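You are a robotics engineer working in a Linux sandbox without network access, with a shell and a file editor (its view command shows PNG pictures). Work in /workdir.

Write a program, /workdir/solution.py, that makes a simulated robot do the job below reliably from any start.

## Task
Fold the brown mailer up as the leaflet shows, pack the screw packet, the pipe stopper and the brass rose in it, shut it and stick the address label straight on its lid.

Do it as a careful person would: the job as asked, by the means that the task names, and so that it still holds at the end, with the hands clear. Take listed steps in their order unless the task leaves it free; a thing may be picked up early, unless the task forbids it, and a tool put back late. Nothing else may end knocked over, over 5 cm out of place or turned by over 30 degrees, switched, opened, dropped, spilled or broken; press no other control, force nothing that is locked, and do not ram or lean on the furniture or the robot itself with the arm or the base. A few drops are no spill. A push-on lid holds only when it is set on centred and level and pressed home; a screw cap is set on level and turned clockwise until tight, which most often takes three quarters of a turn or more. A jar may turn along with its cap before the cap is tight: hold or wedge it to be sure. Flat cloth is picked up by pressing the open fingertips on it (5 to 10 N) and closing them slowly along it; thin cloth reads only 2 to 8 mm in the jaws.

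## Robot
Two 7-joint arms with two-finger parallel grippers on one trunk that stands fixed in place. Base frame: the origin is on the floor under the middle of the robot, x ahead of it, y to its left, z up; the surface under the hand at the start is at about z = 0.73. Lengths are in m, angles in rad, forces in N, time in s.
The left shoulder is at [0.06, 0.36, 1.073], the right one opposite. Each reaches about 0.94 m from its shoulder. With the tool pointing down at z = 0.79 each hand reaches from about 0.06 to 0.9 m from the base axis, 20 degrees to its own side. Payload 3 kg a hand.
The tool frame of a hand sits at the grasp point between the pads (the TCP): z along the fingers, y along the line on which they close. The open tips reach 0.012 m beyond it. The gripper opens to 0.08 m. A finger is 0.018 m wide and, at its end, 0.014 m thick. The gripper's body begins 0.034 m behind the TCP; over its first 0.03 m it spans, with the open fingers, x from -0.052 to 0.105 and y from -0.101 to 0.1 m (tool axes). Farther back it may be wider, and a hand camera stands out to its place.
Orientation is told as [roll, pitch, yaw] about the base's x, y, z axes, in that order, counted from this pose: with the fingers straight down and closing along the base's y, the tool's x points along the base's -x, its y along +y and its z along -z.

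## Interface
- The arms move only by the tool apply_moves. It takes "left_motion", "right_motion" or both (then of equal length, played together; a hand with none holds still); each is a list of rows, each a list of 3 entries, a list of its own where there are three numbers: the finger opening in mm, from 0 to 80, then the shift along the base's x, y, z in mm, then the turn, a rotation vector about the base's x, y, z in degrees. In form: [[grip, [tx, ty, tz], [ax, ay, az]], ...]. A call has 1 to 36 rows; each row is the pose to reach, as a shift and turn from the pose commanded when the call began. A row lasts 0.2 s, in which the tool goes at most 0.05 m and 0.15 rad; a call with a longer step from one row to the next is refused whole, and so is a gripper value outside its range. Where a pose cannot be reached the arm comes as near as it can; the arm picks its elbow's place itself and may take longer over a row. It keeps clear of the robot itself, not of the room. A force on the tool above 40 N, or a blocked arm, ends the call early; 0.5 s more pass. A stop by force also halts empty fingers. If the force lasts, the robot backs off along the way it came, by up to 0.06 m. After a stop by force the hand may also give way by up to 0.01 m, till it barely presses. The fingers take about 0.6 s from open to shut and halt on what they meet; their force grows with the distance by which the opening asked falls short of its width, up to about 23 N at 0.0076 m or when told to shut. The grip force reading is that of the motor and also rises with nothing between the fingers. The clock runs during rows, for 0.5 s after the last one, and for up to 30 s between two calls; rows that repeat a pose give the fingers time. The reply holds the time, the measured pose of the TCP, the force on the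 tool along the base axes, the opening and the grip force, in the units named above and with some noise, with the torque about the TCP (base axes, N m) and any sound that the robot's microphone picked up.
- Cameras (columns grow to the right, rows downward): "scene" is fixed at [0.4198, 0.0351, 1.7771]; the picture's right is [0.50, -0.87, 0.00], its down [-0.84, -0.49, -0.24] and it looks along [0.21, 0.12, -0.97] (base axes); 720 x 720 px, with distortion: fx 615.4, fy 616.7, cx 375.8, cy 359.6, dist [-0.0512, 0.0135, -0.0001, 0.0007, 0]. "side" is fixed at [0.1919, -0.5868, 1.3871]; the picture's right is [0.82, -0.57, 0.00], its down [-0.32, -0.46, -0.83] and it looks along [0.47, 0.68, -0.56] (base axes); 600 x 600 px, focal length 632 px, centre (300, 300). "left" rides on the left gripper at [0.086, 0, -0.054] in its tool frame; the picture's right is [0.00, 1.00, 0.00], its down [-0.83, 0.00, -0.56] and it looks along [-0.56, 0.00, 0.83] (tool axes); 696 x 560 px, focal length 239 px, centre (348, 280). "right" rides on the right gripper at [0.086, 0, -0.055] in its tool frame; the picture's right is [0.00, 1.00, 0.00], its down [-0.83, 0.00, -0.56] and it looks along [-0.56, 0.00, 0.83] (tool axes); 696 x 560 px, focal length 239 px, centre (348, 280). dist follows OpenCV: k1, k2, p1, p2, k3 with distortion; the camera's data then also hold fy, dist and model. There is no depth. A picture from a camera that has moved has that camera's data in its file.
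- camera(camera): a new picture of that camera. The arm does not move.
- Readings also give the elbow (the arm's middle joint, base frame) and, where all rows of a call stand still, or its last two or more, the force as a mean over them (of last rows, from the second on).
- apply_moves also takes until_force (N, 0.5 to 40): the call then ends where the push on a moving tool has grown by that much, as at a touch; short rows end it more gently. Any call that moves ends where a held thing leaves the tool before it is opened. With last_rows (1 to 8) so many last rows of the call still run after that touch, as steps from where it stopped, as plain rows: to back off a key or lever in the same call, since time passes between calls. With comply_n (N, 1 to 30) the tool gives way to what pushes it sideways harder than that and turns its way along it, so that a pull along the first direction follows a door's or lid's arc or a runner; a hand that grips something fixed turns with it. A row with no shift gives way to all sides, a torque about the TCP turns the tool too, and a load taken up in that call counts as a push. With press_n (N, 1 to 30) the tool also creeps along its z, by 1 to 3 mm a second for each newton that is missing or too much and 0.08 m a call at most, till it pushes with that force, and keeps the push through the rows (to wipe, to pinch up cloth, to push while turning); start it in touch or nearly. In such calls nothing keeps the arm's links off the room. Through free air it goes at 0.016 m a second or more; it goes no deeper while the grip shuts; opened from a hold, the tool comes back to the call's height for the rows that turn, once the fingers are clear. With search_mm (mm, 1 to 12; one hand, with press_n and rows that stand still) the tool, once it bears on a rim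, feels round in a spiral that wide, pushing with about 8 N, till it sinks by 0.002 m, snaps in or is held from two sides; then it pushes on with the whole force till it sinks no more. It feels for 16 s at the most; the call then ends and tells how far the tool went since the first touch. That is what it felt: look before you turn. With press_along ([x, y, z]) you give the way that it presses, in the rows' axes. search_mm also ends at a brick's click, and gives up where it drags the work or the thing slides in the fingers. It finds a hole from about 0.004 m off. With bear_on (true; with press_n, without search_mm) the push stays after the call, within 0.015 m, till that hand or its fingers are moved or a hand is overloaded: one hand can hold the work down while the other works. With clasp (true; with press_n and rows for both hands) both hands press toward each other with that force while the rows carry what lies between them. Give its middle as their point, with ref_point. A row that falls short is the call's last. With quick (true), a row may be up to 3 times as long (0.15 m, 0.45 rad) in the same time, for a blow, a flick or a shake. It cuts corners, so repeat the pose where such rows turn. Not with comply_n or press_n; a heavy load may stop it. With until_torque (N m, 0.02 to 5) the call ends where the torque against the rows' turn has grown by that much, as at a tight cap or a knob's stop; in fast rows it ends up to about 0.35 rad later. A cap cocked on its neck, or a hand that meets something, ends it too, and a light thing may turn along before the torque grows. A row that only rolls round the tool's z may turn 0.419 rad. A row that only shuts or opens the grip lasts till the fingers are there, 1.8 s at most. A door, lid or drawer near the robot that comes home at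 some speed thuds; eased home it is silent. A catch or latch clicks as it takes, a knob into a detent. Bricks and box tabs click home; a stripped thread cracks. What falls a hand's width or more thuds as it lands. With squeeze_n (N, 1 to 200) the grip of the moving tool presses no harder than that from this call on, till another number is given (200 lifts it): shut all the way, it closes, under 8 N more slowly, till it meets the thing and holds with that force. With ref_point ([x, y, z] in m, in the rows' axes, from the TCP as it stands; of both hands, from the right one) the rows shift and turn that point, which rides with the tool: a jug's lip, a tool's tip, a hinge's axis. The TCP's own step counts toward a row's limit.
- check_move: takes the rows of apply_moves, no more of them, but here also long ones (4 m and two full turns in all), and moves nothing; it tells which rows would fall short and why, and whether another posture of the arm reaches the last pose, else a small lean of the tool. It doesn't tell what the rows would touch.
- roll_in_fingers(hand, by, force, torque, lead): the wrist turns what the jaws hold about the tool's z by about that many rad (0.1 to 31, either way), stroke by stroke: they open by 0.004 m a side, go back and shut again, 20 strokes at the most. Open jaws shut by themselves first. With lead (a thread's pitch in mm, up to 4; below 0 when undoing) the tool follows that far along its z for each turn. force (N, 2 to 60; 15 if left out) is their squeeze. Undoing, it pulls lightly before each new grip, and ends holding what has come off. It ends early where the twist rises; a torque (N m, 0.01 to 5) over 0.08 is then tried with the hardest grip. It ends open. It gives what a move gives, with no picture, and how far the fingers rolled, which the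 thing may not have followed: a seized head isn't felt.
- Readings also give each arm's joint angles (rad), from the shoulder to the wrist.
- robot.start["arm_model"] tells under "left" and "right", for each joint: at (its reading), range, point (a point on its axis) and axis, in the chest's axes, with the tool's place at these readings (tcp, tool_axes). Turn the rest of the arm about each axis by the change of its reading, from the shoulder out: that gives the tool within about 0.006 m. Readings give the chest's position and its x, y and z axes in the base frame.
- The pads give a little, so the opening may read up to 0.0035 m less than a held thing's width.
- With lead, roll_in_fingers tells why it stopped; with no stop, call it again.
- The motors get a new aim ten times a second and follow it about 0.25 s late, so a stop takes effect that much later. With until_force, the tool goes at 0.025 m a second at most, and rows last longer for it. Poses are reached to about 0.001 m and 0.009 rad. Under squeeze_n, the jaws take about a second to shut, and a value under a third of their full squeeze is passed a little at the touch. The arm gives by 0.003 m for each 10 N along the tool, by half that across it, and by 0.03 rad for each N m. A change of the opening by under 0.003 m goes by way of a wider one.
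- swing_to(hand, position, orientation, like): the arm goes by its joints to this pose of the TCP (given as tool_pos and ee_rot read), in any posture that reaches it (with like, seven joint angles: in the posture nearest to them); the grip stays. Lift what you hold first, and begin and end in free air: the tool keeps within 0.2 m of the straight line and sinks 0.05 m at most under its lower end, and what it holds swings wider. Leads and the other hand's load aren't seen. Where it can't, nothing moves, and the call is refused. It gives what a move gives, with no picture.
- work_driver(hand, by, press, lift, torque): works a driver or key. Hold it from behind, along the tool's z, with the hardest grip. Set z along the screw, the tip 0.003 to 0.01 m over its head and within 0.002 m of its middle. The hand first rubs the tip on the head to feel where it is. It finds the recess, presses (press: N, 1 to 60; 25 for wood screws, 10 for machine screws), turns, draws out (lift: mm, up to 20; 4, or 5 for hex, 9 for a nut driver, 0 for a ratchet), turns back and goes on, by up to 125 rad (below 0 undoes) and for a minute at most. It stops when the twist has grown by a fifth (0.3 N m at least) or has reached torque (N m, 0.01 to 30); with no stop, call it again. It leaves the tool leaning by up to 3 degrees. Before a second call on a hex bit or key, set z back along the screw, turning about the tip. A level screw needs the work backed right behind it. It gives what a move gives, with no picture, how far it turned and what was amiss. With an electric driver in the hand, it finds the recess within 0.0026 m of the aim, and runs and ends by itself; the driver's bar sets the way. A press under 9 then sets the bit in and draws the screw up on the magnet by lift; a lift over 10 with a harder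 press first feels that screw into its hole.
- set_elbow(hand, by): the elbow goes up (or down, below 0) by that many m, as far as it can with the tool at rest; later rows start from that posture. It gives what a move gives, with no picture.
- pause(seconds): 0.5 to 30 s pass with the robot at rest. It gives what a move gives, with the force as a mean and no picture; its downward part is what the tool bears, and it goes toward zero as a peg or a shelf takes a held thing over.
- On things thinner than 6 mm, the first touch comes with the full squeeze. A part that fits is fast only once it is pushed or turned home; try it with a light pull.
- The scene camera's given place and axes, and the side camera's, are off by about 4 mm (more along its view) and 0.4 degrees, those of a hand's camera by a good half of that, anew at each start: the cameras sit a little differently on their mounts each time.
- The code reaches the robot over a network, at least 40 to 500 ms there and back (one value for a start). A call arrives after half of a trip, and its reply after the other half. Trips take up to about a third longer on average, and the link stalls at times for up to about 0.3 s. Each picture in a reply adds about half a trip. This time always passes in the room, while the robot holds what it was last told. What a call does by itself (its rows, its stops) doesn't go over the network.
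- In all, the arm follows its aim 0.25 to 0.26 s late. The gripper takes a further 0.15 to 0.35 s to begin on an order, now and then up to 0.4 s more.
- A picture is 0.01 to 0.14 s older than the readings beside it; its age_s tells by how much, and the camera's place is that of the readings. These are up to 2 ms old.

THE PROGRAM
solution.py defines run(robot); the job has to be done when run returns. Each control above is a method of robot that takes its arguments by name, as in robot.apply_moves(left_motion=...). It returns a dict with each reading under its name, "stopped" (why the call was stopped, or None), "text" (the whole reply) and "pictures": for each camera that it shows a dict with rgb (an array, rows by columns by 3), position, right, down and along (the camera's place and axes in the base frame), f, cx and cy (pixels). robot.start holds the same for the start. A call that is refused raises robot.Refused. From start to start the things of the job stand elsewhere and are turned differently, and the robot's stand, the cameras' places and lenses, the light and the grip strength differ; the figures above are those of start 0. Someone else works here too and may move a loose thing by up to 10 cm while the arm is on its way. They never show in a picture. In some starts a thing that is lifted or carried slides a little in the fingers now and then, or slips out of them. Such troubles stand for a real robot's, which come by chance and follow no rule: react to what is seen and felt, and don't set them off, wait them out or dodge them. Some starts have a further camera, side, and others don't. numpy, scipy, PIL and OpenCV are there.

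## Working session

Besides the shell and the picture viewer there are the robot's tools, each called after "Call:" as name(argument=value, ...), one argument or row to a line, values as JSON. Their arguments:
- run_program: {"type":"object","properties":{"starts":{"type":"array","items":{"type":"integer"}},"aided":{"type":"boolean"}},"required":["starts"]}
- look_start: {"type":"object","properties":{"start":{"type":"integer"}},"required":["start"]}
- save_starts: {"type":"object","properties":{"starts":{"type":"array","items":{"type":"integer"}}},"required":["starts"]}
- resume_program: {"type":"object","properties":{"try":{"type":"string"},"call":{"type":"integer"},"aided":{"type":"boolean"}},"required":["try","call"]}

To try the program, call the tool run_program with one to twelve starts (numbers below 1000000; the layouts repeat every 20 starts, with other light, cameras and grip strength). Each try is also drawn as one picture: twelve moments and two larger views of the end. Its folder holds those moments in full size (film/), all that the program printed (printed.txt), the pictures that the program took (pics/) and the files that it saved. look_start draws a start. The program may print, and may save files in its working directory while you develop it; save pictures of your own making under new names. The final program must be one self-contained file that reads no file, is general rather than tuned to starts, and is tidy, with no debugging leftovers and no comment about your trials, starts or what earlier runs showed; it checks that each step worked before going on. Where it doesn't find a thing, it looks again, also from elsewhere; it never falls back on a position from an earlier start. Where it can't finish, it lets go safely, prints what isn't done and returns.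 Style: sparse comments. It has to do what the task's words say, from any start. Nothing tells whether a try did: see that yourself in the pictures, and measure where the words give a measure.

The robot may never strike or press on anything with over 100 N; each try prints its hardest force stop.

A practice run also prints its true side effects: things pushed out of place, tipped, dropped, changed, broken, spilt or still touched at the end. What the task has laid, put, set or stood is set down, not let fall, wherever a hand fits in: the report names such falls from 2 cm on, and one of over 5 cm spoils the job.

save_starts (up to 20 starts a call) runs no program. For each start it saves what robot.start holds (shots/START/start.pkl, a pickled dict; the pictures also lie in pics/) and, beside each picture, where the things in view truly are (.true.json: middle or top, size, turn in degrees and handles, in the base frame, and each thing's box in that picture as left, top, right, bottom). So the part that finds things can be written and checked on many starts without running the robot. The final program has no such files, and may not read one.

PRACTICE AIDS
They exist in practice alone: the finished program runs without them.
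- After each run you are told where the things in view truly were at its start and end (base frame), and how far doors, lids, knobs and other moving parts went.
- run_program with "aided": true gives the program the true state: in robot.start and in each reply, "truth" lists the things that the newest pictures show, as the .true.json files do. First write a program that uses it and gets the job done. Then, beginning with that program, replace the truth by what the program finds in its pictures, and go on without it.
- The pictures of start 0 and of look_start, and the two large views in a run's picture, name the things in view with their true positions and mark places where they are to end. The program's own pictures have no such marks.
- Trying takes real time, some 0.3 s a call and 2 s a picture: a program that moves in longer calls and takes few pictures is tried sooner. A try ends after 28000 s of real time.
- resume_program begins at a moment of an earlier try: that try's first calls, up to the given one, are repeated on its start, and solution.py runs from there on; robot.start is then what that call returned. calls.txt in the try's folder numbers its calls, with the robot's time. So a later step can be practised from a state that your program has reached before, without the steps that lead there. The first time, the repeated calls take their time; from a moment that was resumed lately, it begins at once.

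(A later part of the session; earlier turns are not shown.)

```bash
cd /workdir; cat dev/steps.py
```

```text
# ---------------------------------------------------------------- folding

class Flap:
    """A panel that a closed, upright finger turns from outside its free edge."""

    def __init__(self, hinge, outward, length, half):
        self.H, self.n, self.L, self.half = V(*hinge, 0), V(*outward, 0), length, half
        self.edge = self.H + self.n * (length + half)

    def tip(self, angle, lap=12):
        c, s = cs(angle)
        if angle <= 90:
            return self.H + self.n * (self.L * c + 1.5 * s + self.half) + Z * (1.5 + self.L * s - lap)
        r = self.L - 12
        return self.H + self.n * (r * c + 1.5 * s + self.half) + Z * (1.5 + r * s - 1.5 * c)


def seat(A, h):
    """Brings the fingertips to about 1 mm over the board, without touching it."""
    for _ in range(6):
        z = A.at(h)[2]
        if z < 1.55:
            return
        if A.force(h)[2] > 7:
            raise Trouble("the finger came down on the card")
        A.go({h: A.cmd(h) - Z * min(0.7, (z - 1.15) * 0.6)}, step=0.35, hold=1)


def pry(A, h, f):
    """Lifts a flat panel by friction on its edge, so that it springs back with a gap under it."""
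    A.go({h: ease(f.edge + f.n * 7 + Z * 1.8, g=0) + [f.edge + f.n * d + Z * 1.8 for d in (4.5, 2.5)]}, hold=1)
    seat(A, h)
    A.go({h: [A.cmd(h)] * 5}, press_n=3, press_along=-f.n)
    seat(A, h)
    p = A.cmd(h)
    arc = [p + f.L * (f.n * (c - 1) + Z * s) for c, s in map(cs, (6, 16, 28, 40))]
    A.go({h: [p] * 7 + arc}, press_n=10, press_along=-f.n)


def stand_up(A, h, f, angle, lap=10):
    """Turns a panel from this angle to about 60 degrees."""
    p = f.edge + f.n * 4
    if angle < 8:
        pry(A, h, f)
    A.go({h: [p + Z * 35] + ease(p + Z * 2.4, g=0, heights=(18, 8, 4, 1.5, 0))}, step=20, hold=1)
    first = math.degrees(math.asin((lap + 2) / f.L))
    A.go({h: [p + Z * 2.4 - f.n * 4] * 5 + [f.tip(a, lap) for a in np.arange(first, 58, 3)]}, press_n=5, press_along=-f.n)


def raise_flap(A, M, name, f, o, spot, to):
    h, k = "right", "left"
    A.go({h: (f.edge + f.n * 3 + Z * 90, o, 0), k: (V(*spot, 90), out(k, 17), 76)})
    hold_down(A, k, spot, out(k, 17))
    M.look(h)
    if np.linalg.norm(A.at(k)[:2] - spot) > 8:
        raise Trouble("the mailer has moved")
    stand_up(A, h, f, M.angle[name])
    A.go({h: [f.tip(a) for a in range(65, to + 1, 5)]}, step=6, hold=1)
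    A.go({h: [f.tip(a) for a in range(to - 10, 40, -15)] + [f.tip(30) + f.n * 6 + Z * 60]}, step=15)
    A.go({k: lift_off(A, k)})


def crease_front(A, M):
    raise_flap(A, M, "front wall", Flap((-51.4, -28), (-1, 0), 59, 14), out("right"), (58, 50), 80)


def too_far(A):
    return next(du for du in range(200) if A.stretch("right", V(274 - du, -46, 0)) < REACH)


def draw_near(A, M):
    """Pulls the blank toward the robot by its creased front wall."""
    h, p, du = "right", V(-46.5, 0, 7), min(too_far(A) + 2, 92)
    A.go({h: [(V(-45, -120, 130), ori(0), 76), p + V(12, 0, 70)] + ease(p + X * 12)})
    A.go({h: p - X * du}, step=8, hold=1)
    A.shift(-du * A.F[:, 0])
    A.go({h: [p + X * 12, p + V(12, 0, 90), V(-35, -170, 120)]})


def pinch_front(A, M, k, other={}):
    """Takes hold of the front wall, coming in under the lid."""
    s, u = SIDE[k], -51.4 - sag(M.angle["front wall"], 42)
    A.go({k: [(V(-15, 170 * s, 125), ori(0), 34), V(-62, 60 * s, 85), (None, out(k, 15, -3)), V(u, 62 * s, 70)], **other})
    A.go({k: [V(u, 52 * s, 26), (V(-52, 52 * s, 26), None, 0)]}, step=15, hold=3)
    if not 1 < A.width(k) < 9:
        raise Trouble("the front wall was not gripped")


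def leave_front(A, k):
    s = SIDE[k]
    A.go({k: [(A.at(k), None, 30)] * 3 + [V(-55, 62 * s, 70), V(-62, 60 * s, 85), (None, ori(0)), V(-15, 170 * s, 125)]})


def misplacement(A, M):
    """How far the mailer should go, to be on the board and to leave the hands room by the feeder and the robot."""
    M.label_on_feeder()
    least_x, gap = ((0, 298), (425, 372), (450, 315))[len(M.locked)]
    dx = max(0, -115 - M.on_board(V(0, 0, 0))[0], least_x - A.O[0])
    dy = M.label_at[1] + gap - A.O[1]
    if len(M.locked) < 2:
        dy = max(dy, 0)
    if M.locked:
        dy = min([dy] + [max(0, p[1] - 125) for p, _ in M.items().values() if -95 < p[0] < 90 + dx])
    return V(dx, dy, -A.yaw * bool(M.locked))


def reposition(A, M):
    k, move = "left", misplacement(A, M)
    pinch_front(A, M, k)
    p = A.cmd(k)
    A.shift(move, move[2])
    A.go({k: (p, out(k, 15, -3)), "right": (V(20, -200, 160), out("right"))}, step=8, turn=2, hold=1)
    leave_front(A, k)


def crease_tuck(A, M):
    """Stands the tuck flap up as a handle for the back wall."""
    A.go({"right": (V(260, -120, 130), ori(0))})
    raise_flap(A, M, "tuck flap", Flap((210, -44), (1, 0), 52.5, 9), ori(0), (86, 62), 115)


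def on_wall(end, angle, r, lean):
    """A finger on the outside of the front (-1) or back (1) wall, r from its crease."""
    c, s = cs(angle)
    u, z = 51.4 + r * c + 1.5 * s + 9 * cs(lean)[0], 1.5 + r * s - 1.5 * c - 9 * cs(lean)[1]
    return V(end * u, -26, z), ori(0, end * lean), 0


def lift_back(A, h):
    """Pulls lid and back wall up by the tuck flap, taut, so that only the back crease bends."""
    def pose(a):
        c, s = cs(a)
        p = V(51.4 + (158.6 + min(1, a / 20)) * c, -26, 1.5 + 159.6 * s) + V(-cs(a / 8)[1], 0, cs(a / 8)[0]) * 14
        return p, out(h, 8, -a / 8)

    A.go({h: [(V(213, -26, 90), out(h, 8), 78)] + ease(V(213, -26, 15.5)) + [(*pose(0), 40), (None, None, 0)]}, hold=4)
    A.go({h: [pose(a) for a in (*range(4, 101, 4), 100, 100, *range(92, 55, -9))] + [(None, None, 80)]}, hold=3)
    A.go({h: A.cmd(h) + Z * 40})


def raise_walls(A, M):
    """Bends front and back wall so far over that they spring back to upright."""
    h, k = "right", "left"
    if M.angle["back wall"] < 25 and M.angle["tuck flap"] < 50:
        crease_tuck(A, M)
        park(A)
        M.look(*HANDS, turned={"tuck flap": 56})
    A.go({k: (V(3, 172, 90), out(k, 15), 70)})
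    hold_down(A, k, (3, 172), out(k, 15), 70, 25)
    if M.angle["back wall"] < 25:
        lift_back(A, h)
    else:
        A.go({h: V(205, -200, 185)})
    if M.angle["back wall"] < WALL_UP:
        f = Flap((51.4, -26), (1, 0), 158.6, 9)
        A.go({h: [(V(205, -26, 185), ori(0), 0), V(205, -26, 95)]})
        A.go({h: [f.tip(a, 16) for a in range(42, 91, 4)]
              + [on_wall(1, 90 + 35 * t, 142 - 22 * t, 30 * t) for t in np.linspace(0, 1, 8)]}, step=15, hold=1)
        A.go({h: on_wall(1, 130, 44, 30)}, step=8, hold=1)
        A.go({h: [on_wall(1, a, 44, 30) for a in (140, 147, 152)]}, step=2, hold=2)
        A.dwell(6)
        back = (135, 48, 30), (125, 120, 30), (100, 140, 10), (70, 150, 0)
        A.go({h: [on_wall(1, *w) for w in back] + [V(130, -26, 200)]}, step=15)
    if M.angle["front wall"] < WALL_UP:
        f = Flap((-51.4, -26), (-1, 0), 59, 9)
        A.go({h: [V(*A.cmd(h)[:2], 205), (V(-35, -26, 205), ori(0), 0), V(-120, -26, 110), V(-120, -26, 25)]})
        A.go({h: [f.tip(a) for a in range(30, 91, 5)] + [on_wall(-1, a, 46, (a - 90) / 5) for a in range(100, 141, 10)]},
             step=10, hold=1)
        A.go({h: [on_wall(-1, a, 46, 10) for a in (147, 153)]}, step=2, hold=2)
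        A.dwell(8)
        A.go({h: [f.tip(a) for a in (140, 120, 100, 80)] + [(V(-90, -26, 130), ori(0))]}, step=15)
    A.go({k: lift_off(A, k), h: [A.cmd(h), V(max(-40, A.cmd(h)[0]), -190, A.cmd(h)[2])]})


# For the front (-1) and back (1) ear: its angle, and the hand's yaw, two leans and height at that angle.
EAR_WAY = {-1: ((0, 45, 75, 110), (-45, -45, -30, 0), (-7, -6, -5, -7), (6, 14, 8, 0), (10, 12, 26, 26)),
           1: ((0, 40, 80, 120), (-90, -70, -35, 0), (0, -6, -9, -13), (26, 26, 18, 3), (13, 14, 25, 28))}


def on_ear(s, end, angle, gap=0):
    """A finger low on the ear's outside; at the back it is one of the open jaws, to stay under the wing."""
    c, n = cs(angle)
    along, inward = V(-end * n, s * c, 0), V(-end * c, -s * n, 0)
    yaw, du, dv, z = (np.interp(angle, EAR_WAY[end][0], k) for k in EAR_WAY[end][1:])
    o = ori(yaw * s, du, dv * s)
    x, y = mat(o).T[:2]
    g, half, r = 0, 14, 37
    if end > 0:
        g, half, r = 80 if angle < 8 else 66 if angle < 22 else 52, 7, np.interp(angle, (0, 60), (46, 37))
    corner = 9 * x * math.tanh(5 * x @ inward) + half * y * math.tanh(5 * y @ inward)
    off = 1.5 + gap + 9 * abs(x @ inward) + half * abs(y @ inward)
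    p = V(end * 53, 85 * s, z) + (r - corner @ along) * along - off * inward
    return p - y * s * (g / 2 + 7) * (end > 0), o, g


def sag(wall, z):
    """How far a wall at this angle leans out at height z."""
    return z * math.tan(math.radians(np.clip(90 - wall, 0, 32)))


def fold_ear(A, h, end, wall):
    s = SIDE[h]
    p, o, g = on_ear(s, end, 0, 8)
    q = p + X * end * sag(wall, 38)
    if end > 0:
        A.go({h: [(V(10, 180 * s, 110), o, g), p + V(-16, 45 * s, 60), p + V(-16, 19 * s, 2), q + Y * 17 * s, q]})
    else:
        A.go({h: [(p + V(25, 35 * s, 65), o * V(1, 0, 1), g), q + V(-3, 30 * s, 15), (q, o)]})
    A.go({h: [on_ear(s, end, a) for a in range(0, 101, 5)]}, step=10, hold=1)
    A.go({h: [on_ear(s, end, a) for a in range(105, 161, 5)]}, step=10, hold=1)
    A.dwell(2.5)
    A.go({h: [on_ear(s, end, a) for a in range(145, 89, -15)] + [V(-5, 95 * s, 85), (V(0, 125 * s, 90), ori(-30 * s))]}, step=20)


def lean_front(A, h):
    """Tips the front wall outward, so that the corner of its ear cannot dig into the floor."""
    v = 66 * SIDE[h]
    A.go({h: [(V(-15, 125 * SIDE[h], 95), ori(0, -7), 0), V(-30, v, 85), V(-30, v, 44)]}, step=25)
    A.go({h: [V(-60, v, 42), V(-60, v, 42), V(-40, v, 48), V(-40, v, 80)]}, step=12)


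def square_walls(A, M, h):
    """Pushes back and front wall upright again."""
    s, u = SIDE[h], max(75, 51.4 + sag(M.angle["back wall"], 130))
    A.go({h: [(V(10, 170 * s, 150), out(h, 22), 78), V(u, 160 * s, 125), V(u, 112 * s, 115), V(6, 112 * s, 115)]},
         step=15, hold=1)
    A.go({h: [V(30, 112 * s, 115), V(30, 160 * s, 130), (V(-30, 140 * s, 100), out(h, 10), 0), V(-100, 70 * s, 80),
              V(-100, 60 * s, 42), V(-64, 60 * s, 42)]}, step=15, hold=1)
    A.go({h: [V(-90, 60 * s, 45), V(-90, 70 * s, 80), V(0, 170 * s, 110)]})


def fold_ears(A, M, h):
    k, spot = OTHER[h], (0, -162 * SIDE[h])
    A.go({k: (V(*spot, 130), out(k, 12), 70), h: (V(10, 180 * SIDE[h], 130), out(h), 0)})
    hold_down(A, k, spot, out(k, 12), 70)
    if M.angle[h + " back ear"] < EAR_IN:
        fold_ear(A, h, 1, M.angle["back wall"])
    if M.angle[h + " front ear"] < EAR_IN:
        if M.angle["front wall"] > 79:
            lean_front(A, h)
        fold_ear(A, h, -1, min(M.angle["front wall"], 76))
    if h == "right":
        square_walls(A, M, h)
    A.go({k: lift_off(A, k)})


def crease_inner(A, M, h):
    s = SIDE[h]
    items = [p for p, _ in M.items().values()]
    u = max((-22, 22, 0, -30, 30, -38, 38), key=lambda u: min([48] + [np.linalg.norm(p - V(u, 228 * s, 0)) for p in items]))
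    f = Flap((u, 150.6 * s), (0, s), 58.9 if u else 61.9, 14)
    A.go({h: [(f.edge + f.n * 7 + Z * 75, ori(0, 8), 0), (f.edge + f.n * 7 + Z * 35, ori(0))]})
    stand_up(A, h, f, 0, lap=3)
    over = lambda a, t: f.tip(a) + X * (-10 - u) * min(1, t)
    A.go({h: [over(a, (a - 60) / 45) for a in range(65, 131, 5)]}, step=6, hold=1)
    A.dwell(4)
    A.go({h: [over(a, 1) for a in (110, 90, 70)] + [V(-10, 200 * s, 80), (V(-10, 170 * s, 100), None, 76)]}, step=15, hold=1)


def lift_outer(A, h):
    s = SIDE[h]
    at = lambda a: V(-8, s * (88.2 + 65.5 * cs(a)[0]), 30 + 65 * cs(a)[1])
    A.go({h: [(V(-10, 158 * s, 85), ori(0), 76), at(0) + Y * s * 5, (at(0), None, 30), (None, None, 0)]}, step=15, hold=3)
    if A.width(h) < 1:
        raise Trouble("the inner wall was not gripped")
    A.go({h: [at(a) for a in range(5, 86, 5)]}, hold=10)
    A.go({h: [at(a) for a in (75, 65, 55, 45)] + [(None, None, 62)]}, hold=2)
    A.go({h: [A.cmd(h) + Z * 45, (V(-10, 190 * s, 125), None, 76)]}, hold=1)


def roll_in(A, h):
    """The inner finger pushes the outer wall up, till the inner wall drops over the ears between the jaws."""
    s = SIDE[h]

    def jaws(v, z, g, lean=0):
        c, n = cs(lean)
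        u, du = (np.interp(v, (91, 140, 235), k) for k in ((-10, -14, -18), (-3, 6, 12)))
        return V(u, s * (v - g / 2 * c), z + g / 2 * n), ori(0, du, s * lean), g

    A.go({h: [jaws(235, 90, 62, 30), jaws(235, 42, 62, 30)]})
    A.go({h: jaws(140, 42, 62, 30)}, step=8, hold=1)
    A.go({h: jaws(91, 42, 62, 30)}, step=5, hold=1)
    A.go({h: [jaws(91, *w) for w in ((38, 62, 21), (32, 56, 15), (28, 50, 10), (25, 43, 5))]}, step=4, hold=1)
    A.go({h: [jaws(91, 24, g) for g in (37, 31, 25, 19)]}, step=4, hold=2)


def lock_side(A, M, h):
    """Rolls a side over the ears and presses its tab into the slot."""
    s, k = SIDE[h], OTHER[h]
    outer, inner = h + " outer wall", h + " inner wall"
    ready = V(-10, 200 * s, 130), ori(0, 6), 62
    if k in M.locked:
        pinch_front(A, M, k, {h: ready})
        for _ in range(2):
            bear_down(A, k, Z * 14)
    else:
        A.go({h: ready, k: (V(-5, -168 * s, 130), out(k, 12), 70)})
        hold_down(A, k, (-5, -168 * s), out(k, 12), 70, 22)
    M.look(h)
    if M.angle[outer] < 22:
        if M.angle[inner] < 55:
            crease_inner(A, M, h)
            M.look(h, turned={inner: 72})
        lift_outer(A, h)
    clicks = A.clicks
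    if M.angle[outer] < 75:
        roll_in(A, h)
    else:
        A.go({h: [(V(-12, 85 * s, 90), ori(0, -3), 45), V(-12, 85 * s, 24)]}, step=15)
    if k not in M.locked:
        A.go({k: lift_off(A, k)})
    A.go({h: (V(-12, 85 * s, 24), None, 0)}, hold=12)
    A.go({h: (V(-5, 85.5 * s, 22), ori(0), 7.5)}, hold=3)
    if k not in M.locked:
        A.go({k: V(0, -180 * s, 110)})
        square_walls(A, M, k)
        A.go({k: (V(0, -168 * s, 90), out(k, 12), 50)})
        hold_down(A, k, (0, -168 * s), out(k, 12), 50, 20)
    for _ in range(4):
        if A.force(h)[2] < 23:
            A.go({h: A.cmd(h) - Z * min(5.5, (28 - A.force(h)[2]) * 0.3)}, step=1.5, hold=2)
    A.go({h: [A.at(h) + Z] + [(None, None, 36)] * 4 + [V(-15, 85 * s, 80), V(-15, 110 * s, 105), V(0, 200 * s, 130)]}, step=25)
    if k in M.locked:
        leave_front(A, k)
    else:
        A.go({k: lift_off(A, k)})
    M.heard[h] += 1 + 2 * (A.clicks > clicks)


# ---------------------------------------------------------------- packing

# Width between the jaws, and place in the box.
ITEMS = {"brass rose": (46, (-14, -25)), "pipe stopper": (42, (-14, 26)), "screw packet": (52, (15, 0))}


def room(M, p, yaw, others):
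    """How far the hand over p keeps from the box, the leaflet and the other items."""
    R = rot(Z, yaw)
    body = [(x, y) for x in (-25, 25) for y in range(-101, 102, 25)] + [(52, 0), (-75, 0), (-113, 0)]
    body = p + np.c_[body, np.zeros(len(body))] @ R.T
    outside = lambda q, lo, hi: np.linalg.norm(np.maximum(0, np.maximum(lo - q, q - hi))[:, :2], axis=1).min()
    gaps = [outside(body, V(-62, -130, 0), V(58, 130, 0)), outside(M.on_board(body), V(240, -230, 0), V(900, 230, 0))]
    return min(gaps + [np.linalg.norm(p + R @ Y * y - q) - 42 for q in others for y in (-46, 46)])


def survey_items(A, M):
    for place in (V(30, 270, 170), V(140, 300, 190), V(-30, 330, 200), V(100, 220, 150)):
        A.go({"left": (place, out("left"), 80)}, hold=1)
        M.look("left")
        yield M.items()


def choose_grip(A, M, name, seen):
    """The hand's yaw and lean, and the width it meets. The packet is gripped short only where nothing else fits."""
    (p, turn), width = seen[name], ITEMS[name][0]
    others = [q for other, (q, _) in seen.items() if other != name]
    if turn is None:
        grips = [(yaw, lean, width) for yaw in range(-190, -9, 10) for lean in (5, 18)]
    else:
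        grips = [((turn + 100) % 180 - 190, 18, width), ((turn + 10) % 180 - 190, 18, 34)]

    def merit(grip):
        yaw, lean, w = grip
        strain = max(0, A.stretch("left", p - rot(Z, yaw) @ X * 215 * cs(lean)[1]) - REACH)
        return min(room(M, p, yaw, others), 22) - strain - abs(yaw + 50) / 40 - lean / 4 - 12 * (w < width)

    return max(grips, key=merit)


def pick(A, M, name, seen):
    h = "left"
    for _ in range(4):
        p = seen[name][0]
        yaw, lean, width = choose_grip(A, M, name, seen)
        o = tilted(yaw, lean)
        # The packet is held off its middle, since it has to go close to the lid.
        q = p - rot(Z, yaw) @ X * 12 * (width > 50) + Z * (2.5 + 9 * cs(lean)[1])
        way = [V(*A.cmd(h)[:2], max(60, A.cmd(h)[2])), (V(q[0], max(q[1], 250), 90), o, 78)]
        A.go({h: way + [q + Z * 60, q + Z * 30]}, hold=1)
        M.shoot(h)
        seen = {**seen, name: M.items(p, 130).get(name)}
        if seen[name] is None:
            break
        shift = seen[name][0] - p
        if np.linalg.norm(shift) < 8:
            A.go({h: ease(q + shift)}, hold=1)
            if A.force(h)[2] > 6:
                break
            A.go({h: (None, None, 0)})
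            if abs(A.width(h) - width + 2) > 6:
                break
            return lean, width
    A.go({h: [(None, None, 78)] * 2 + [A.at(h) + Z * 60]})
    raise Trouble(f"the {name} was not gripped")


def set_down(A, h, p, o):
    A.go({h: [(p + Z * 25, o)] + ease(p + Z)}, hold=1, carry=True)
    A.go({h: [(None, None, 78)] * 3 + [p + Z * 60]})


def pack(A, M, name):
    h = "left"
    seen = next((s for s in survey_items(A, M) if name in s), None)
    if seen is None and name in M.slipped:
        return M.packed.add(name)
    if seen is None:
        raise Trouble(f"the {name} is not to be seen")
    lean, width = pick(A, M, name, seen)
    p, o, spot = A.cmd(h), ori(0, -lean), ITEMS[name][1]
    if width < ITEMS[name][0]:
        A.go({h: [p + Z * 20, V(p[0], 290, 25)]}, step=25, carry=True)
        set_down(A, h, V(110, 290, p[2]), tilted(-135, lean))
        return
    q = V(*spot, 63.5 - 46 * cs(lean)[0] + 17 * cs(lean)[1])
    A.go({h: [p + Z * 28, V(p[0], 250, 32), (V(-20, 250, 35), o)]}, step=35, carry=True)
    try:
        A.go({h: [V(-25, 165, 45), V(-25, 140, 90), V(-25, spot[1], 90), q + V(-5, 0, 45), q + V(-1, 0, 10), q + Z * 3, q]},
             step=30, hold=1, carry=True)
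    except Trouble:
        if A.width(h) > width - 8:
            A.go({h: [V(-25, A.at(h)[1], 95), V(-25, 250, 95), V(-25, 250, 40)]}, step=25, carry=True)
            set_down(A, h, V(-25, 250, p[2]), o)
        elif A.at(h)[1] < 80:
            M.slipped.add(name)
        raise
    (M.packed if A.width(h) > width - 8 else M.slipped).add(name)
    A.go({h: [(None, None, min(80, A.width(h) + 9))] * 3 + [q + V(-5, 0, 45), V(-25, spot[1], 100), (V(-20, 220, 110), ori(-30))]})


# ---------------------------------------------------------------- shutting

HINGE = V(51.4, 0, 60.4)


def along(angle):
    return V(-cs(angle)[1], 0, cs(angle)[0])


def across(angle):
    return V(cs(angle)[0], 0, cs(angle)[1])


def on_wing(s, angle, gap=0):
    """The front finger pushes the wing round, then pulls it toward the lid, with the rear finger behind the lid."""
    c, n = cs(angle)
    u, v = 51.4 - 35 * n + (1.5 + gap) * c, 80 + 35 * c + (1.5 + gap) * n
    pad = u + np.interp(angle, (75, 100), (14, 0))
    g = min(64, 53.5 + np.interp(angle, (125, 160), (22, 1)) - pad) if angle > 90 else 60
    return V(pad + g / 2, s * v, 126), ori(-90 * s, 0, s * np.interp(angle, (0, 45, 90, 130), (38, 48, 60, 70))), g


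def fold_wing(A, M, h):
    s, k = SIDE[h], OTHER[h]
    A.go({h: (V(30, 180 * s, 165), out(h, 20)), k: (V(-40, -160 * s, 130), ori(30 * s))})
    q = V(-55, -38 * s, 58.5)
    A.go({k: [(q + V(-10, -60 * s, 52), ori(0), 34)] + ease(q, heights=(28, 14, 7, 4, 2.5, 1, 0))}, hold=1)
    bear_down(A, k, Z * 18)
    p, o, g = on_wing(s, 0, 14)
    A.go({h: [(p + V(0, 35 * s, 55), o, g), p]})
    # Backing off halfway lets the lid spring upright, so that the finger keeps its leverage.
    A.go({h: [on_wing(s, a) for a in np.linspace(0, 105, 11)]}, step=10, hold=1)
    A.go({h: [on_wing(s, a) for a in (90, 75, 60, 45)] + [on_wing(s, 35, 6)]
          + [on_wing(s, a) for a in np.linspace(45, 171, 13)]}, step=10, hold=1)
    A.go({h: [on_wing(s, a) for a in (150, 130, 110, 90)]
          + [on_wing(s, 90)[0] + V(0, 15 * s, 5), (V(40, 150 * s, 165), out(h, 20))]}, step=20)
    A.go({k: lift_off(A, k) + [V(-50, -130 * s, 110)]})


def brace(A, k):
    """Holds the box by the outer edge of a side wall, out of the lid's way."""
    o, q = out(k, 40), V(0, 92 * SIDE[k], 60)
    z = mat(o)[:, 2]
    A.go({k: [(q - z * 70, o, 64)] + [q - z * d for d in (20, 8, 3, 1)] + [q - Z, q - Z * 2]}, hold=1)
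    bear_down(A, k, V(0, 3 * SIDE[k], 17))


def shut(A, M):
    """The tuck flap is bent no farther than it must be: its spring against the front wall holds the lid."""
    h, k = "right", "left"
    hinge = HINGE - Y * 8
    brace(A, k)
    if M.angle["lid"] > 12:
        push = [hinge + along(a) * 137 - V(9, 0, 16) for a in range(80, -46, -9)]
        A.go({h: [(V(-30, -170, 150), ori(0), 0), V(-105, -130, 150), V(-105, -8, 150), push[0] - X * 12]})
        A.go({h: push}, step=15, hold=8)
        A.go({h: push[-2:-9:-1] + [V(-10, -8, 235), V(20, -200, 235)]}, step=15)
        A.go({k: [A.at(k) + V(0, 2, 3), V(0, 150, 120)]})
        return
    lid = M.angle["lid"] + 1.6 * (M.angle["back wall"] - 90)
    tip = lambda t: hinge + 99.7 * along(lid) + 52.5 * along(t) + 1.5 * across(t)
    palm = lambda t: (tip(t) + V(15, 0, -46), out(h), 80)
    finger = lambda t: (tip(t) + X * np.interp(t, (60, 86), (32, 39)), out(h), 44)
    on_lid = lambda angle, r, lean: (hinge + r * along(angle) + 1.5 * across(angle) - across(lean) * 22, out(h, 0, -lean), 44)

    def astride(angle, tuck, lean):
        return on_lid(angle, 101.6 - 44 * cs(180 - tuck - angle + lean)[0] / cs(tuck)[1], lean)

    A.go({h: [(V(30, -150, 230), out(h), 80), V(48, -8, 230), V(48, -8, 175)]})
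    A.go({h: [palm(t) for t in range(20, 87, 6)]}, step=6, hold=1)
    p, o, g = finger(38)
    A.go({h: [palm(t) for t in (70, 55, 40)] + [V(33, -8, 218), (p + Z * 17, o, g), p + Z * 5]}, step=15)
    over_ridge = (min(lid, 0) - 9, 96), (min(lid, 0) - 8, 104), (4, 103), (12, 104), (20, 106)
    A.go({h: [finger(t) for t in range(38, 91, 6)] + [astride(a, t, 0) for a, t in over_ridge]}, step=6, hold=1)
    A.go({h: [astride(a, np.interp(a, (25, 50), (106, 111)), max(0, a - 30) * 0.7) for a in range(25, 61, 5)]}, step=6, hold=1)
    A.go({h: [on_lid(a, 64, lean) for a, lean in ((63, 22), (66, 20), (70, 15), (75, 9), (80, 3), (85, -2), (90, -6), (93, -6))]},
         step=5, hold=1)
    A.go({h: A.cmd(h) - Z * 3}, step=1.5, hold=2)
    A.dwell(10)
    A.go({h: [A.cmd(h) + Z * z for z in (2, 4, 6, 9, 13, 23, 63)] + [V(0, -170, 150)]})
    A.go({k: [A.at(k) + V(0, 2, 3), V(0, 150, 120)]})


# ---------------------------------------------------------------- label

LABEL_PLACE = V(0, -22, 62)


def seek_label(A, M):
    found = M.label_on_feeder()
    for place in (V(20, -280, 180), V(60, -360, 230), V(-20, -250, 250)):
        if found is None:
            A.go({"right": place}, hold=1)
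            M.shoot("right")
            found = M.label_on_feeder()
    if found is None:
        raise Trouble("the label is not to be seen")
    return found


LEAN, LIFT = 45, 15


def take_label(A, M, h, found):
    """Lifts the edge that stands out of the feeder on the lower pad before the pinch, so that the label does not kink."""
    def on_pad(du, dz, g):
        return found[0] + T @ (V(du - 22, 6 * SIDE[h], dz) + across(LEAN - 90) * 9 + across(LEAN) * g / 2), o, g

    for _ in range(3):
        T = rot(Z, found[1])
        o = A.attitude(h, T @ mat(out(h, 0, -LEAN)))
        above = on_pad(-4, 58, 28)[0], o + V(0, 20, 0), 28
        A.go({h: [above, on_pad(-20, 16, 28)]}, hold=1)
        M.shoot(h)
        before, found = found[0], M.label_on_feeder(h)
        if found is None:
            break
        if np.linalg.norm(found[0] - before) < 6:
            found = (found[0] + before) / 2, 0
            A.go({h: [on_pad(-9, 2, 28), on_pad(-4, -3, 28)]}, hold=1)
            A.go({h: [on_pad(-1, -1, 24), on_pad(0, LIFT / 4, 20), on_pad(LIFT / 12, LIFT / 2, 16), on_pad(LIFT / 4, LIFT, 8)]}, step=3, hold=2)
            A.go({h: (None, None, 0)}, hold=2, squeeze_n=5)
            A.go({h: A.cmd(h) + Z * 14}, step=7, hold=1)
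            if np.linalg.norm(A.force(h)) > 6:
                raise Trouble("the label does not come off")
            return A.go({h: A.cmd(h) + V(5, 30, 25)}, step=20)
        A.go({h: above})
    raise Trouble("the label is not where it was")


def stick_label(A, M):
    """One hand lays the label down from its far edge, the other pins it and then presses it on all over."""
    found = seek_label(A, M)
    h = "right" if A.stretch("right", found[0]) > 410 else "left"
    k, s = OTHER[h], -SIDE[h]
    if h == "left":
        A.go({k: [V(60, -260, 190), V(130, -510, 200)]})
    take_label(A, M, h, found)
    grip, R = LABEL_PLACE - Y * 6 * s, mat(out(h, 0, -45))
    over = grip + V(-3, 0, 50)
    A.go({h: [(over + Z * 15, out(h, 0, -45)), over]}, step=20)
    seen = None
    for place in (V(125, 30 * s, 130), V(135, 70 * s, 110)):
        if seen is None:
            A.go({k: [(V(120, 190 * s, 160), ori(-150 * s), 80), place]}, hold=1)
            M.shoot(k)
            seen = M.label(k, over + R[:, 2] * 13 + Y * 6 * s, 35, 50)
    if seen is None:
        raise Trouble("the label is not in the fingers")
    dx, dy, _ = rot(Z, -seen[1]) @ (seen[0] + V(13, 6 * s, 0)) - V(13, 6 * s, 0)
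    held, grip = A.attitude(h, rot(rot(Y, 45) @ Z, -seen[1]) @ R), grip - V(dx, dy, 0)
    q = grip + V(22 + dx, 0, 0) - R[:, 2] * (35 + dx)
    o = tilted(-112 * s, 44)
    r = LABEL_PLACE + V(22, 27 * s, 0) - mat(o)[:, 0] * 9
    A.go({h: [(q + Z * 20, held), q + Z * 12], k: [V(120, 150 * s, 150), (r + V(20, 60 * s, 45), o, 0)]}, step=25)
    A.go({h: [q + Z * 8, q, grip + V(-7, 0, 19), grip + V(-10, 0, 12.5)]}, step=3, hold=1)
    A.go({k: [r + V(3, 8 * s, 12)] + [r + Z * z for z in (5, 2, 0, -2, -4)]}, hold=2)
    A.go({h: [(None, None, 9)] * 3 + [grip + V(-25, 0, 13), grip + V(-45, 0, 23)]}, step=4, squeeze_n=200)
    A.go({h: [(V(-35, -70 * s, 105), out(h, 0, -30)), (V(20, -200 * s, 140), out(h))],
          k: [r + Z * 5, r + V(0, 5 * s, 20), (LABEL_PLACE + V(10, 32 * s, 18), out(k))]})
    for du in (11, -11):
        A.go({k: [LABEL_PLACE + V(du, dv * s, z) for dv in (31, 15, 0, -15, -31) for z in (5, 0, -4.5, -4.5, 5)]})


# ---------------------------------------------------------------- the job

WALL_UP = 68
EAR_IN = 68
ATTEMPTS = 5


def plan(A, M):
    """Each step: what it is, how to do it, the angles that it should give, and whether it is done."""
    least = lambda names: min(M.angle[n] for n in names)
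    with_ = lambda act, arg: lambda A, M: act(A, M, arg)
    walls = {"front wall": 86, "back wall": 86}
    in_place = "set the mailer in place", reposition, {}, lambda: (abs(misplacement(A, M)) < (18, 12, 4)).all()
    steps = [("find the label", seek_label, {}, lambda: M.label_at is not None or M.label_on_feeder()),
             ("crease the front wall", crease_front, {"front wall": 34}, lambda: M.angle["front wall"] > 22),
             ("draw the mailer within reach", draw_near, {}, lambda: too_far(A) < 6),
             ("raise the front and back walls", raise_walls, {**walls, "tuck flap": 30}, lambda: least(walls) >= WALL_UP)]
    for h in HANDS:
        ears = {h + " back ear": 86, h + " front ear": 86}
        steps += [in_place, (f"fold in the {h} ears", with_(fold_ears, h), ears, lambda e=ears: least(e) >= EAR_IN)]
    for h in HANDS:
        side = {h + " outer wall": 90, h + " inner wall": 178}
        steps += [in_place, (f"roll in the {h} side", with_(lock_side, h), side, lambda h=h: M.side_holds(h))]
    steps.append(in_place)
    for name in ITEMS:
        steps.append((f"pack the {name}", with_(pack, name), {} if name == "screw packet" else None, lambda n=name: n in M.packed))
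    for h in HANDS:
        wing = {h + " lid wing": 90}
        steps.append((f"fold the {h} lid wing", with_(fold_wing, h), wing, lambda w=wing: least(w) > 80))
    return steps + [("shut the lid", shut, {"lid": 91, "tuck flap": 88}, lambda: M.angle["lid"] > 84),
                    ("stick on the label", stick_label, {"lid": 91}, lambda: M.label("right", LABEL_PLACE - Z * 2, 60))]


def recover(A):
    for _ in range(3):
        back_out(A)
        try:
            return park(A)
        except Trouble:
            pass
    raise Trouble("the hands could not get clear")


def attempt(A, M, act, turned):
    try:
        act(A, M)
        if turned is None:
            return
        park(A)
    except Trouble as trouble:
        print("trying again:", trouble)
        recover(A)
    M.look(*HANDS, turned=turned or {})


def run(robot):
    A = Arms(robot)
    M = Mailer(A)
    steps = plan(A, M)
    try:
        M.find()
        while steps:
            what, act, turned, done = steps[0]
            for _ in range(ATTEMPTS):
                if not done():
                    attempt(A, M, act, turned)
            if not done():
                raise Trouble("it did not work")
            steps.pop(0)
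        print("done")
    except Trouble as trouble:
        back_out(A)
        print(f"stopped ({trouble}); not done:", "; ".join(step[0] for step in steps if step[1] is not reposition))
```

```bash
cd /workdir; cat dev/sight.py
```

```text
# ---------------------------------------------------------------- sight

def both_sides(half):
    return half + [(u, -v) for u, v in half[::-1]]


def blank():
    """Each panel: the one it hangs on, a point and the axis of that crease, and its outline when flat."""
    panels = {"floor": (None, (0, 0), X, both_sides([(-51.4, 88.2), (51.4, 88.2)])),
              "front wall": ("floor", (-51.4, 0), Y, both_sides([(-110.5, 85), (-51.4, 85)])),
              "back wall": ("floor", (51.4, 0), -Y, both_sides([(51.4, 85), (110.3, 85)])),
              "lid": ("back wall", (110.3, 0), -Y, both_sides([(110.3, 77), (210, 77)])),
              "tuck flap": ("lid", (210, 0), -Y, both_sides([(210, 73), (243, 73), (253, 70), (260, 63), (263, 53)]))}
    ear = [(54.5, 85), (108, 85), (107.5, 107), (93, 132.5), (54.5, 132.5)]
    wing = [(113, 77), (204, 77), (186.5, 127.5), (157, 127.5), (143, 119.5), (133, 111.5), (124, 102.5), (117, 92)]
    strip = lambda u0, v0, u1, v1: [(-u0, v0), (u0, v0), (u1, v1), (-u1, v1)]
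    for h, s in SIDE.items():
        for name, parent, outline in (("front ear", "front wall", [(-u, v) for u, v in ear]), ("back ear", "back wall", ear),
                                      ("lid wing", "lid", wing), ("outer wall", "floor", strip(53, 88.2, 53, 147.2)),
                                      ("wall top", h + " outer wall", strip(49, 147.2, 49, 154)),
                                      ("inner wall", h + " wall top", strip(49, 154, 46.3, 211.5))):
            panels[f"{h} {name}"] = parent, (0, outline[0][1] * s), X * s, [(u, v * s) for u, v in outline]
    return panels


class Net:
    """The mailer's shape. A state gives its x, y and yaw and each crease's angle; an inner wall's counts from the outer wall."""

    def __init__(self):
        self.panels = blank()
        self.outlines = [np.c_[p[3], np.full(len(p[3]), 1.5)] for p in self.panels.values()]
        self.map, marks = np.full((440, 390), -1, np.int16), []
        for k, P in enumerate(self.outlines):
            cv2.fillConvexPoly(self.map, np.int32(np.round(P[:, :2] + (120, 220))), k)
            for a, b in zip(P, np.roll(P, -1, 0)):
                length = np.linalg.norm(b - a)
                n = np.cross(b - a, Z) / length
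                n *= np.sign(n @ (a - P.mean(0)))
                count = round(length / 5)
                marks += [(k, *(a + (b - a) * (i + 0.5) / count), *n) for i in range(count)]
        marks = np.array(marks)
        self.owner, self.mark, self.normal = marks[:, 0].astype(int), marks[:, 1:4], marks[:, 4:]

    def frames(self, state):
        angle = dict(state)
        for h in HANDS:
            angle[h + " wall top"] = np.interp(state[h + " inner wall"], (0, 75, 180), (0, 52, 90))
            angle[h + " inner wall"] -= angle[h + " wall top"]
        T = {"floor": (rot(Z, state["yaw"]), V(state["x"], state["y"], BOARD_TOP))}
        for name, (parent, point, axis, _) in list(self.panels.items())[1:]:
            (R0, t0), R, p = T[parent], rot(axis, angle[name]), V(*point, 1.5)
            T[name] = R0 @ R, t0 + R0 @ (p - R @ p)
        return [np.array(a) for a in zip(*T.values())]

    def polygons(self, state):
        return [P @ R.T + t for P, R, t in zip(self.outlines, *self.frames(state))]

    def rim(self, state, view, marks):
        """Marks along the panels' edges: in the room, in the picture, and a step outward there."""
        R, t = (a[self.owner[marks]] for a in self.frames(state))
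        p = np.einsum("nij,nj->ni", R, self.mark[marks]) + t
        n, face = np.einsum("nij,nj->ni", R, self.normal[marks]), R[:, :, 2]
        w = np.cross(np.cross(n, face), p - view.C)
        w *= np.sign((w * n).sum(1, keepdims=True))
        p = p + 1.5 * face * np.sign((w * face).sum(1, keepdims=True))
        q = view.project(p)
        along = view.project(p + np.cross(n, face)) - q
        outward = along[:, ::-1] * (1, -1) / (np.linalg.norm(along, axis=1, keepdims=True) + 1e-9)
        return p, q, outward * np.sign((outward * (w @ view.R.T)[:, :2]).sum(1, keepdims=True))

    def hidden(self, state, eye, p):
        R, t = self.frames(state)
        a, b = np.einsum("kji,kj->ki", R, eye - t)[:, None], np.einsum("kji,knj->kni", R, p - t[:, None])
        share = (a[..., 2] - 1.5) / (a[..., 2] - b[..., 2] + 1e-9)
        hit = np.clip(a + (b - a) * share[..., None] + (120.5, 220.5, 0), 0, (389, 439, 0)).astype(int)
        inside = self.map[hit[..., 1], hit[..., 0]] == np.arange(len(R))[:, None]
        return (inside & (share > 0) & (share < 0.98)).any(0)


def sample(image, q):
    q = np.float32(np.clip(q, -9, 9999))
    return cv2.remap(image, q.reshape(len(q), -1, 2), None, cv2.INTER_LINEAR).reshape(q.shape[:-1])


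class View:
    """A picture, with its colours judged against the board's."""

    def __init__(self, name, picture):
        rgb, self.name, self.f, self.c = picture["rgb"], name, picture["f"], V(picture["cx"], picture["cy"])
        if "dist" in picture:
            K = lambda fy: V((self.f, 0, self.c[0]), (0, fy, self.c[1]), Z)
            rgb = cv2.undistort(rgb, K(picture["fy"]), np.array(picture["dist"]), None, K(self.f))
        self.given = 1000 * np.array(picture["position"]), V(picture["right"], picture["down"], picture["along"])
        self.C, self.R = self.given
        r, g, b = cv2.split(cv2.GaussianBlur(np.float32(rgb), (0, 0), 0.8) + 4)
        red, blue, teal = np.log(r / g), np.log(b / g), (-0.28, -0.05)
        for width in (0.2, 0.12, 0.1, 0.1):
            near = (np.hypot(red - teal[0], blue - teal[1]) < width) & (g > 30)
            if near.any():
                teal = np.median(red[near]), np.median(blue[near])
        self.red, self.blue = red - teal[0] - 0.31, blue - teal[1]
        self.light = np.log(g / (np.median(g[near]) if near.any() else 80))
        self.board = (self.red < -0.17) & (abs(self.blue) < 0.2)
        self.card = (self.red > 0.08) & (self.blue < -0.15) & (self.blue > -3.2 * self.red - 0.1)
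        self.tone = r * math.exp(-teal[0] - 0.28) - g
        self.slope = [cv2.Sobel(self.light, cv2.CV_32F, *d) / 8 for d in ((1, 0), (0, 1))]

    def correct(self, error):
        C, R = self.given
        self.C, self.R = C + error[:3] @ R, cv2.Rodrigues(np.radians(error[3:]))[0] @ R

    def project(self, P):
        q = (P - self.C) @ self.R.T
        return q[..., :2] / np.maximum(q[..., 2:], 10) * self.f + self.c - 0.5

    def cover(self, polygons, shrink=1):
        mask = np.zeros([n // shrink for n in self.light.shape], np.uint8)
        q = np.int32(((self.project(np.concatenate(polygons)) + 0.5) / shrink - 0.5) * 16)
        for outline in np.split(q, np.cumsum([len(P) for P in polygons])[:-1]):
            cv2.fillConvexPoly(mask, cv2.convexHull(outline), 1, shift=4)
        return mask

    def weigh(self, board):
        """Card counts only against the board, since the table is brown too."""
        self.over_board = self.cover([board]) > 0
        self.vote = np.float32(self.card & self.over_board) - self.board
        self.coarse = cv2.resize(self.vote, [n // 2 for n in self.vote.shape[::-1]], interpolation=cv2.INTER_AREA)


def total(image, mask):
    return cv2.mean(image, mask)[0] * cv2.countNonZero(mask)


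def climb(score, state, names, steps):
    best = score(state)
    for step in steps:
        for _ in range(12):
            before = best
            for name in names:
                for d in (step, -step):
                    trial = {**state, name: state[name] + (d / 2 if name == "yaw" else d)}
                    merit = score(trial)
                    if merit > best:
                        best, state = merit, trial
            if best == before:
                break
    return state


def grid(reach, z):
    x, y = np.meshgrid(*[np.arange(-reach, reach + 1, 2)] * 2)
    return np.dstack([x, y, np.full(x.shape, z)])


def block(x, y, low, high):
    return V(*[(i * x, j * y, z) for i in (-1, 1) for j in (-1, 1) for z in (low, high)])


def lathe(*rings):
    return V(*[(r * cs(a)[0], r * cs(a)[1], z) for r, z in rings for a in range(0, 360, 20)])


# The stopper's foot mirrors the board, so that only its dome shows.
SHAPES = {"screw packet": block(26, 17, 0, 17), "brass rose": lathe((23, 0), (23, 7), (13, 17)),
          "pipe stopper": lathe((21, 8), (18, 12.5), (10, 16.5))}
POSE = ["x", "y", "yaw"]
CAMERAS = HANDS + ("scene",)


class Mailer:
    """What the cameras tell of the mailer and of the things around it."""

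    def __init__(self, A):
        self.A, self.net, self.views, self.latest, self.label_at = A, Net(), [], {}, None
        self.creases = [n for n in self.net.panels if n != "floor" and "top" not in n]
        self.angle = dict.fromkeys(POSE + self.creases, 0.0)
        self.error = {c: np.zeros(6) for c in CAMERAS}
        self.locked, self.packed, self.slipped, self.heard = set(), set(), set(), dict.fromkeys(HANDS, 0)

    def shoot(self, *cameras):
        self.views = [View(c, self.A.call("camera", camera=c)["pictures"][c]) for c in cameras]
        self.prepare()
        for view in self.views:
            view.hands = view.cover(self.A.gripper("left") + self.A.gripper("right"))
            self.latest[view.name] = view

    def prepare(self):
        for view in self.views:
            view.correct(self.error[view.name])
            view.weigh(self.board)

    def find_board(self):
        P = grid(680, BOARD_TOP) + X * 550
        teal = sum(sample(np.float32(view.board), view.project(P)) for view in self.views) > 0.6
        teal = cv2.morphologyEx(np.uint8(teal), cv2.MORPH_OPEN, np.ones((7, 7))) > 0
        if teal.sum() < 5000:
            raise Trouble("the board is not to be seen")
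        (x, y), size, turn = cv2.minAreaRect(np.float32(P[teal][:, :2]))
        self.middle = V(x, y, BOARD_TOP)
        corners = cv2.boxPoints(((x, y), np.subtract(size, 6), turn))
        self.board = np.c_[corners, np.full(4, BOARD_TOP)]
        self.prepare()

    def on_board(self, p):
        return p @ self.A.F.T + self.A.O - self.middle

    def overlap(self, state):
        polygons = self.net.polygons(state)
        return sum(total(view.coarse, view.cover(polygons, 2)) for view in self.views)

    def misfit(self, state):
        return 1 - self.overlap(state) / (1 + sum(np.maximum(view.coarse, 0).sum() for view in self.views))

    def contrast(self, state, name):
        """How well a panel's edges show where they should, against other card too."""
        marks, merit = self.net.owner == list(self.net.panels).index(name), 0
        for view in self.views:
            p, q, n = self.net.rim(state, view, marks)
            q = q[:, None] + n[:, None] * np.arange(-2, 2)[:, None]
            slope = abs(sum(sample(s, q) * n[:, i, None] for i, s in enumerate(view.slope))).max(1)
            seen = ~self.net.hidden(state, view.C, p) & (sample(np.float32(view.card), q).max(1) > 0.5)
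            merit += (np.minimum(slope / 0.08, 1) - 0.4) @ seen
        return merit

    def merit(self, state, names):
        return self.overlap(state) + 4 * sum(self.contrast(state, name) for name in names)

    def scan(self, state, name, likely, span):
        low, high = (0, 181) if "inner" in name else (-12, 113)
        angles = [a for a in likely + np.arange(-span, span + 1, 3) if low <= a <= high] or [likely]
        merit = lambda a: self.merit({**state, name: a}, [name]) - min(6 * abs(a - likely), 60)
        return {**state, name: max(angles, key=merit)}

    def search(self, state, reach):
        steps = np.arange(-reach, reach + 1, 30)
        trials = [{**state, "x": state["x"] + dx, "y": state["y"] + dy} for dx in steps for dy in steps]
        return climb(self.overlap, max(trials, key=self.overlap), POSE, (16, 8, 4))

    def settle(self, guess, loose, turned):
        state = guess
        for steps in ((8, 4), (4, 2)):
            state = climb(self.overlap, state, POSE, steps)
            for name in loose:
                state = self.scan(state, name, guess[name], 180 if name in turned else 24)
        return state

    def matches(self, state, view, reach):
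        """Pairs the marks on the model's outline with the nearby steps from card to board."""
        p, q, n = self.net.rim(state, view, slice(None))
        line = q[:, None] + n[:, None] * np.arange(-reach, reach + 0.1, 0.5)[:, None]
        fall = -np.gradient(sample(view.tone, line), axis=1)
        fall = np.maximum(0, fall - 0.5 * fall.max(1, keepdims=True)) + 1e-9
        edge = (line * fall[..., None]).sum(1) / fall.sum(1)[:, None]
        covered = np.float32(view.cover(self.net.polygons(state)))
        good = ((sample(covered, q + 1.3 * n) < 0.3) & (sample(view.vote, edge - 2 * n) > 0.7)
                & (sample(view.vote, edge + 3 * n) < -0.7))
        return good, edge[good], n[good]

    def refine(self, state, names, cameras=()):
        """Fits the outline to a fraction of a pixel, and with it the errors of these cameras' mounts."""
        guess = np.r_[[state[n] for n in names], np.zeros(6 * len(cameras))]
        doubt = np.r_[[20 if n in POSE else 3 for n in names],
                      [d * (1 + (c == "scene")) for c in cameras for d in (2, 2, 3, 0.2, 0.2, 0.2)]]

        def unpack(x):
            self.error.update(zip(cameras, x[len(names):].reshape(-1, 6)))
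            for view in self.views:
                view.correct(self.error[view.name])
            return {**state, **dict(zip(names, x))}

        def residuals(x):
            now = unpack(x)
            off = np.concatenate([((self.net.rim(now, view, good)[1] - edge) * n).sum(1)
                                  for view, (good, edge, n) in zip(self.views, pairs)])
            return np.r_[off / (1 + off ** 2) ** 0.35, (x - guess) / doubt]

        x = guess
        for reach in (9, 6, 4, 3) if cameras else (5, 3):
            pairs = [self.matches(unpack(x), view, reach) for view in self.views]
            x = least_squares(residuals, x, max_nfev=5).x
        return unpack(x)

    def adopt(self, state):
        self.angle = state
        self.A.frame(*(state[n] for n in POSE))

    def find(self):
        """Finds the flat blank, and calibrates the cameras on it from two places."""
        first = self.views = [View(c, self.A.robot.start["pictures"][c]) for c in CAMERAS]
        for tries in range(4):
            self.find_board()
            self.adopt(self.search({**self.angle, "x": self.middle[0], "y": self.middle[1]}, 210))
            if tries and self.misfit(self.angle) < 0.1:
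                self.adopt(self.refine(self.angle, POSE, CAMERAS))
                return self.find_board()
            park(self.A)
            self.shoot(*CAMERAS)
            self.views += first * (tries == 0)
        raise Trouble("the flat mailer is not to be seen")

    def look(self, *hands, turned={}):
        """turned: the creases that may have moved, and the angles they were meant to take."""
        self.shoot(*hands, *["scene"] * (len(hands) == 2))
        before = {**self.angle, "x": self.A.O[0], "y": self.A.O[1], "yaw": self.A.yaw}
        leaning = [n for n in ("back wall", "lid", "front wall") if len(hands) == 2 and n not in turned]
        loose, guesses = list(turned) + leaning, [{**before, **turned}] + [before] * bool(turned)
        best = lambda states: max(states, key=lambda s: self.merit(s, turned))
        state = best([self.settle(g, loose, turned) for g in guesses])
        if self.misfit(state) > 0.12:
            state = best([state] + [self.settle(self.search(g, 120), loose, turned) for g in guesses])
        fine = self.refine(state, POSE + [n for n in self.creases if n != "lid" or state[n] < 60])
        self.adopt({**state, **{n: fine[n] for n in POSE + loose}})

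    def side_holds(self, h):
        if self.angle[h + " outer wall"] > 82 and self.heard[h] >= 3:
            self.locked.add(h)
            self.angle.update({h + " front ear": 89, h + " back ear": 89, h + " outer wall": 90, h + " inner wall": 180})
        return h in self.locked

    def locate(self, view, vote, shape, turns, around, reach, tilt=0):
        """How far from `around`, and how turned, a shape best covers the pixels that vote for it."""
        origin, plane = self.A.O + self.A.F @ around, self.A.F @ rot(Y, tilt)
        P = grid(reach + 44, shape[:, 2].mean())
        flat = sample(vote, view.project(P @ plane.T + origin))
        spot = cv2.blur(flat, (15, 15)) - cv2.blur(np.maximum(flat, 0), (45, 45))
        near = np.hypot(P[..., 0], P[..., 1]) < reach
        x, y, _ = P[near][spot[near].argmax()]
        body = lambda s, k=1: (shape * (k, k, 1) @ rot(Z, s["yaw"]).T + V(s["x"], s["y"], 0)) @ plane.T + origin
        score = lambda s: total(vote, view.cover([body(s)]))
        rough = [climb(score, {"x": x, "y": y, "yaw": yaw}, POSE[:2], (8, 4)) for yaw in turns]
        s = climb(score, max(rough, key=score), POSE[:2 + (len(turns) > 1)], (8, 4, 2, 1, 0.5))
        area, mask = cv2.contourArea(cv2.convexHull(np.float32(view.project(body(s))))), view.cover([body(s)])
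        beyond = total(np.maximum(vote, 0), view.cover([body(s, 1.5)]) & ~mask)
        if score(s) > 0.35 * area and beyond < 0.3 * area and math.hypot(s["x"], s["y"]) < reach:
            return V(s["x"], s["y"], 0), s["yaw"], mask

    def items(self, around=V(100, 270, 0), reach=310):
        """The loose items' places in the left hand's newest picture, and the packet's turn."""
        view, found = self.latest["left"], {}
        free = cv2.dilate(view.cover(self.net.polygons(self.angle)) | view.hands, np.ones((7, 7))) == 0
        blue, yellow, inside = view.blue > 0.14, (view.blue < -0.3) & ~view.card, view.over_board
        warm, grey = yellow | view.card, ~(view.board | view.card | blue | yellow)
        for name, yes, no in (("screw packet", blue, view.board & (view.blue < 0.08) | warm),
                              ("brass rose", yellow | warm & inside, view.board | blue),
                              ("pipe stopper", grey & inside, ~grey & inside)):
            turns = range(0, 180, 30) if name == "screw packet" else [0]
            seen = name not in self.packed and self.locate(view, (np.float32(yes) - no) * free, SHAPES[name], turns, around, reach)
            if seen:
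                free &= cv2.dilate(seen[2], np.ones((5, 5))) == 0
                found[name] = around + seen[0], seen[1] if len(turns) > 1 else None
        return found

    def label(self, h, around, reach, tilt=0):
        """The label's offset from `around` and its turn, in that hand's newest picture."""
        view = self.latest[h]
        white = ~view.board & ~view.card & (view.light > 0.4)
        vote = np.float32(np.where(white, view.over_board, -0.7)) * (view.hands == 0)
        seen = self.locate(view, vote, block(22, 40, 0, 0), (-30, 0, 30), around, reach, tilt)
        return seen and seen[:2]

    def label_on_feeder(self, h="right"):
        around = V(50, -340, 75)
        seen = self.label(h, around, 190)
        if seen:
            self.label_at = self.A.O + self.A.F @ (around + seen[0])
            return around + seen[0], seen[1]
```

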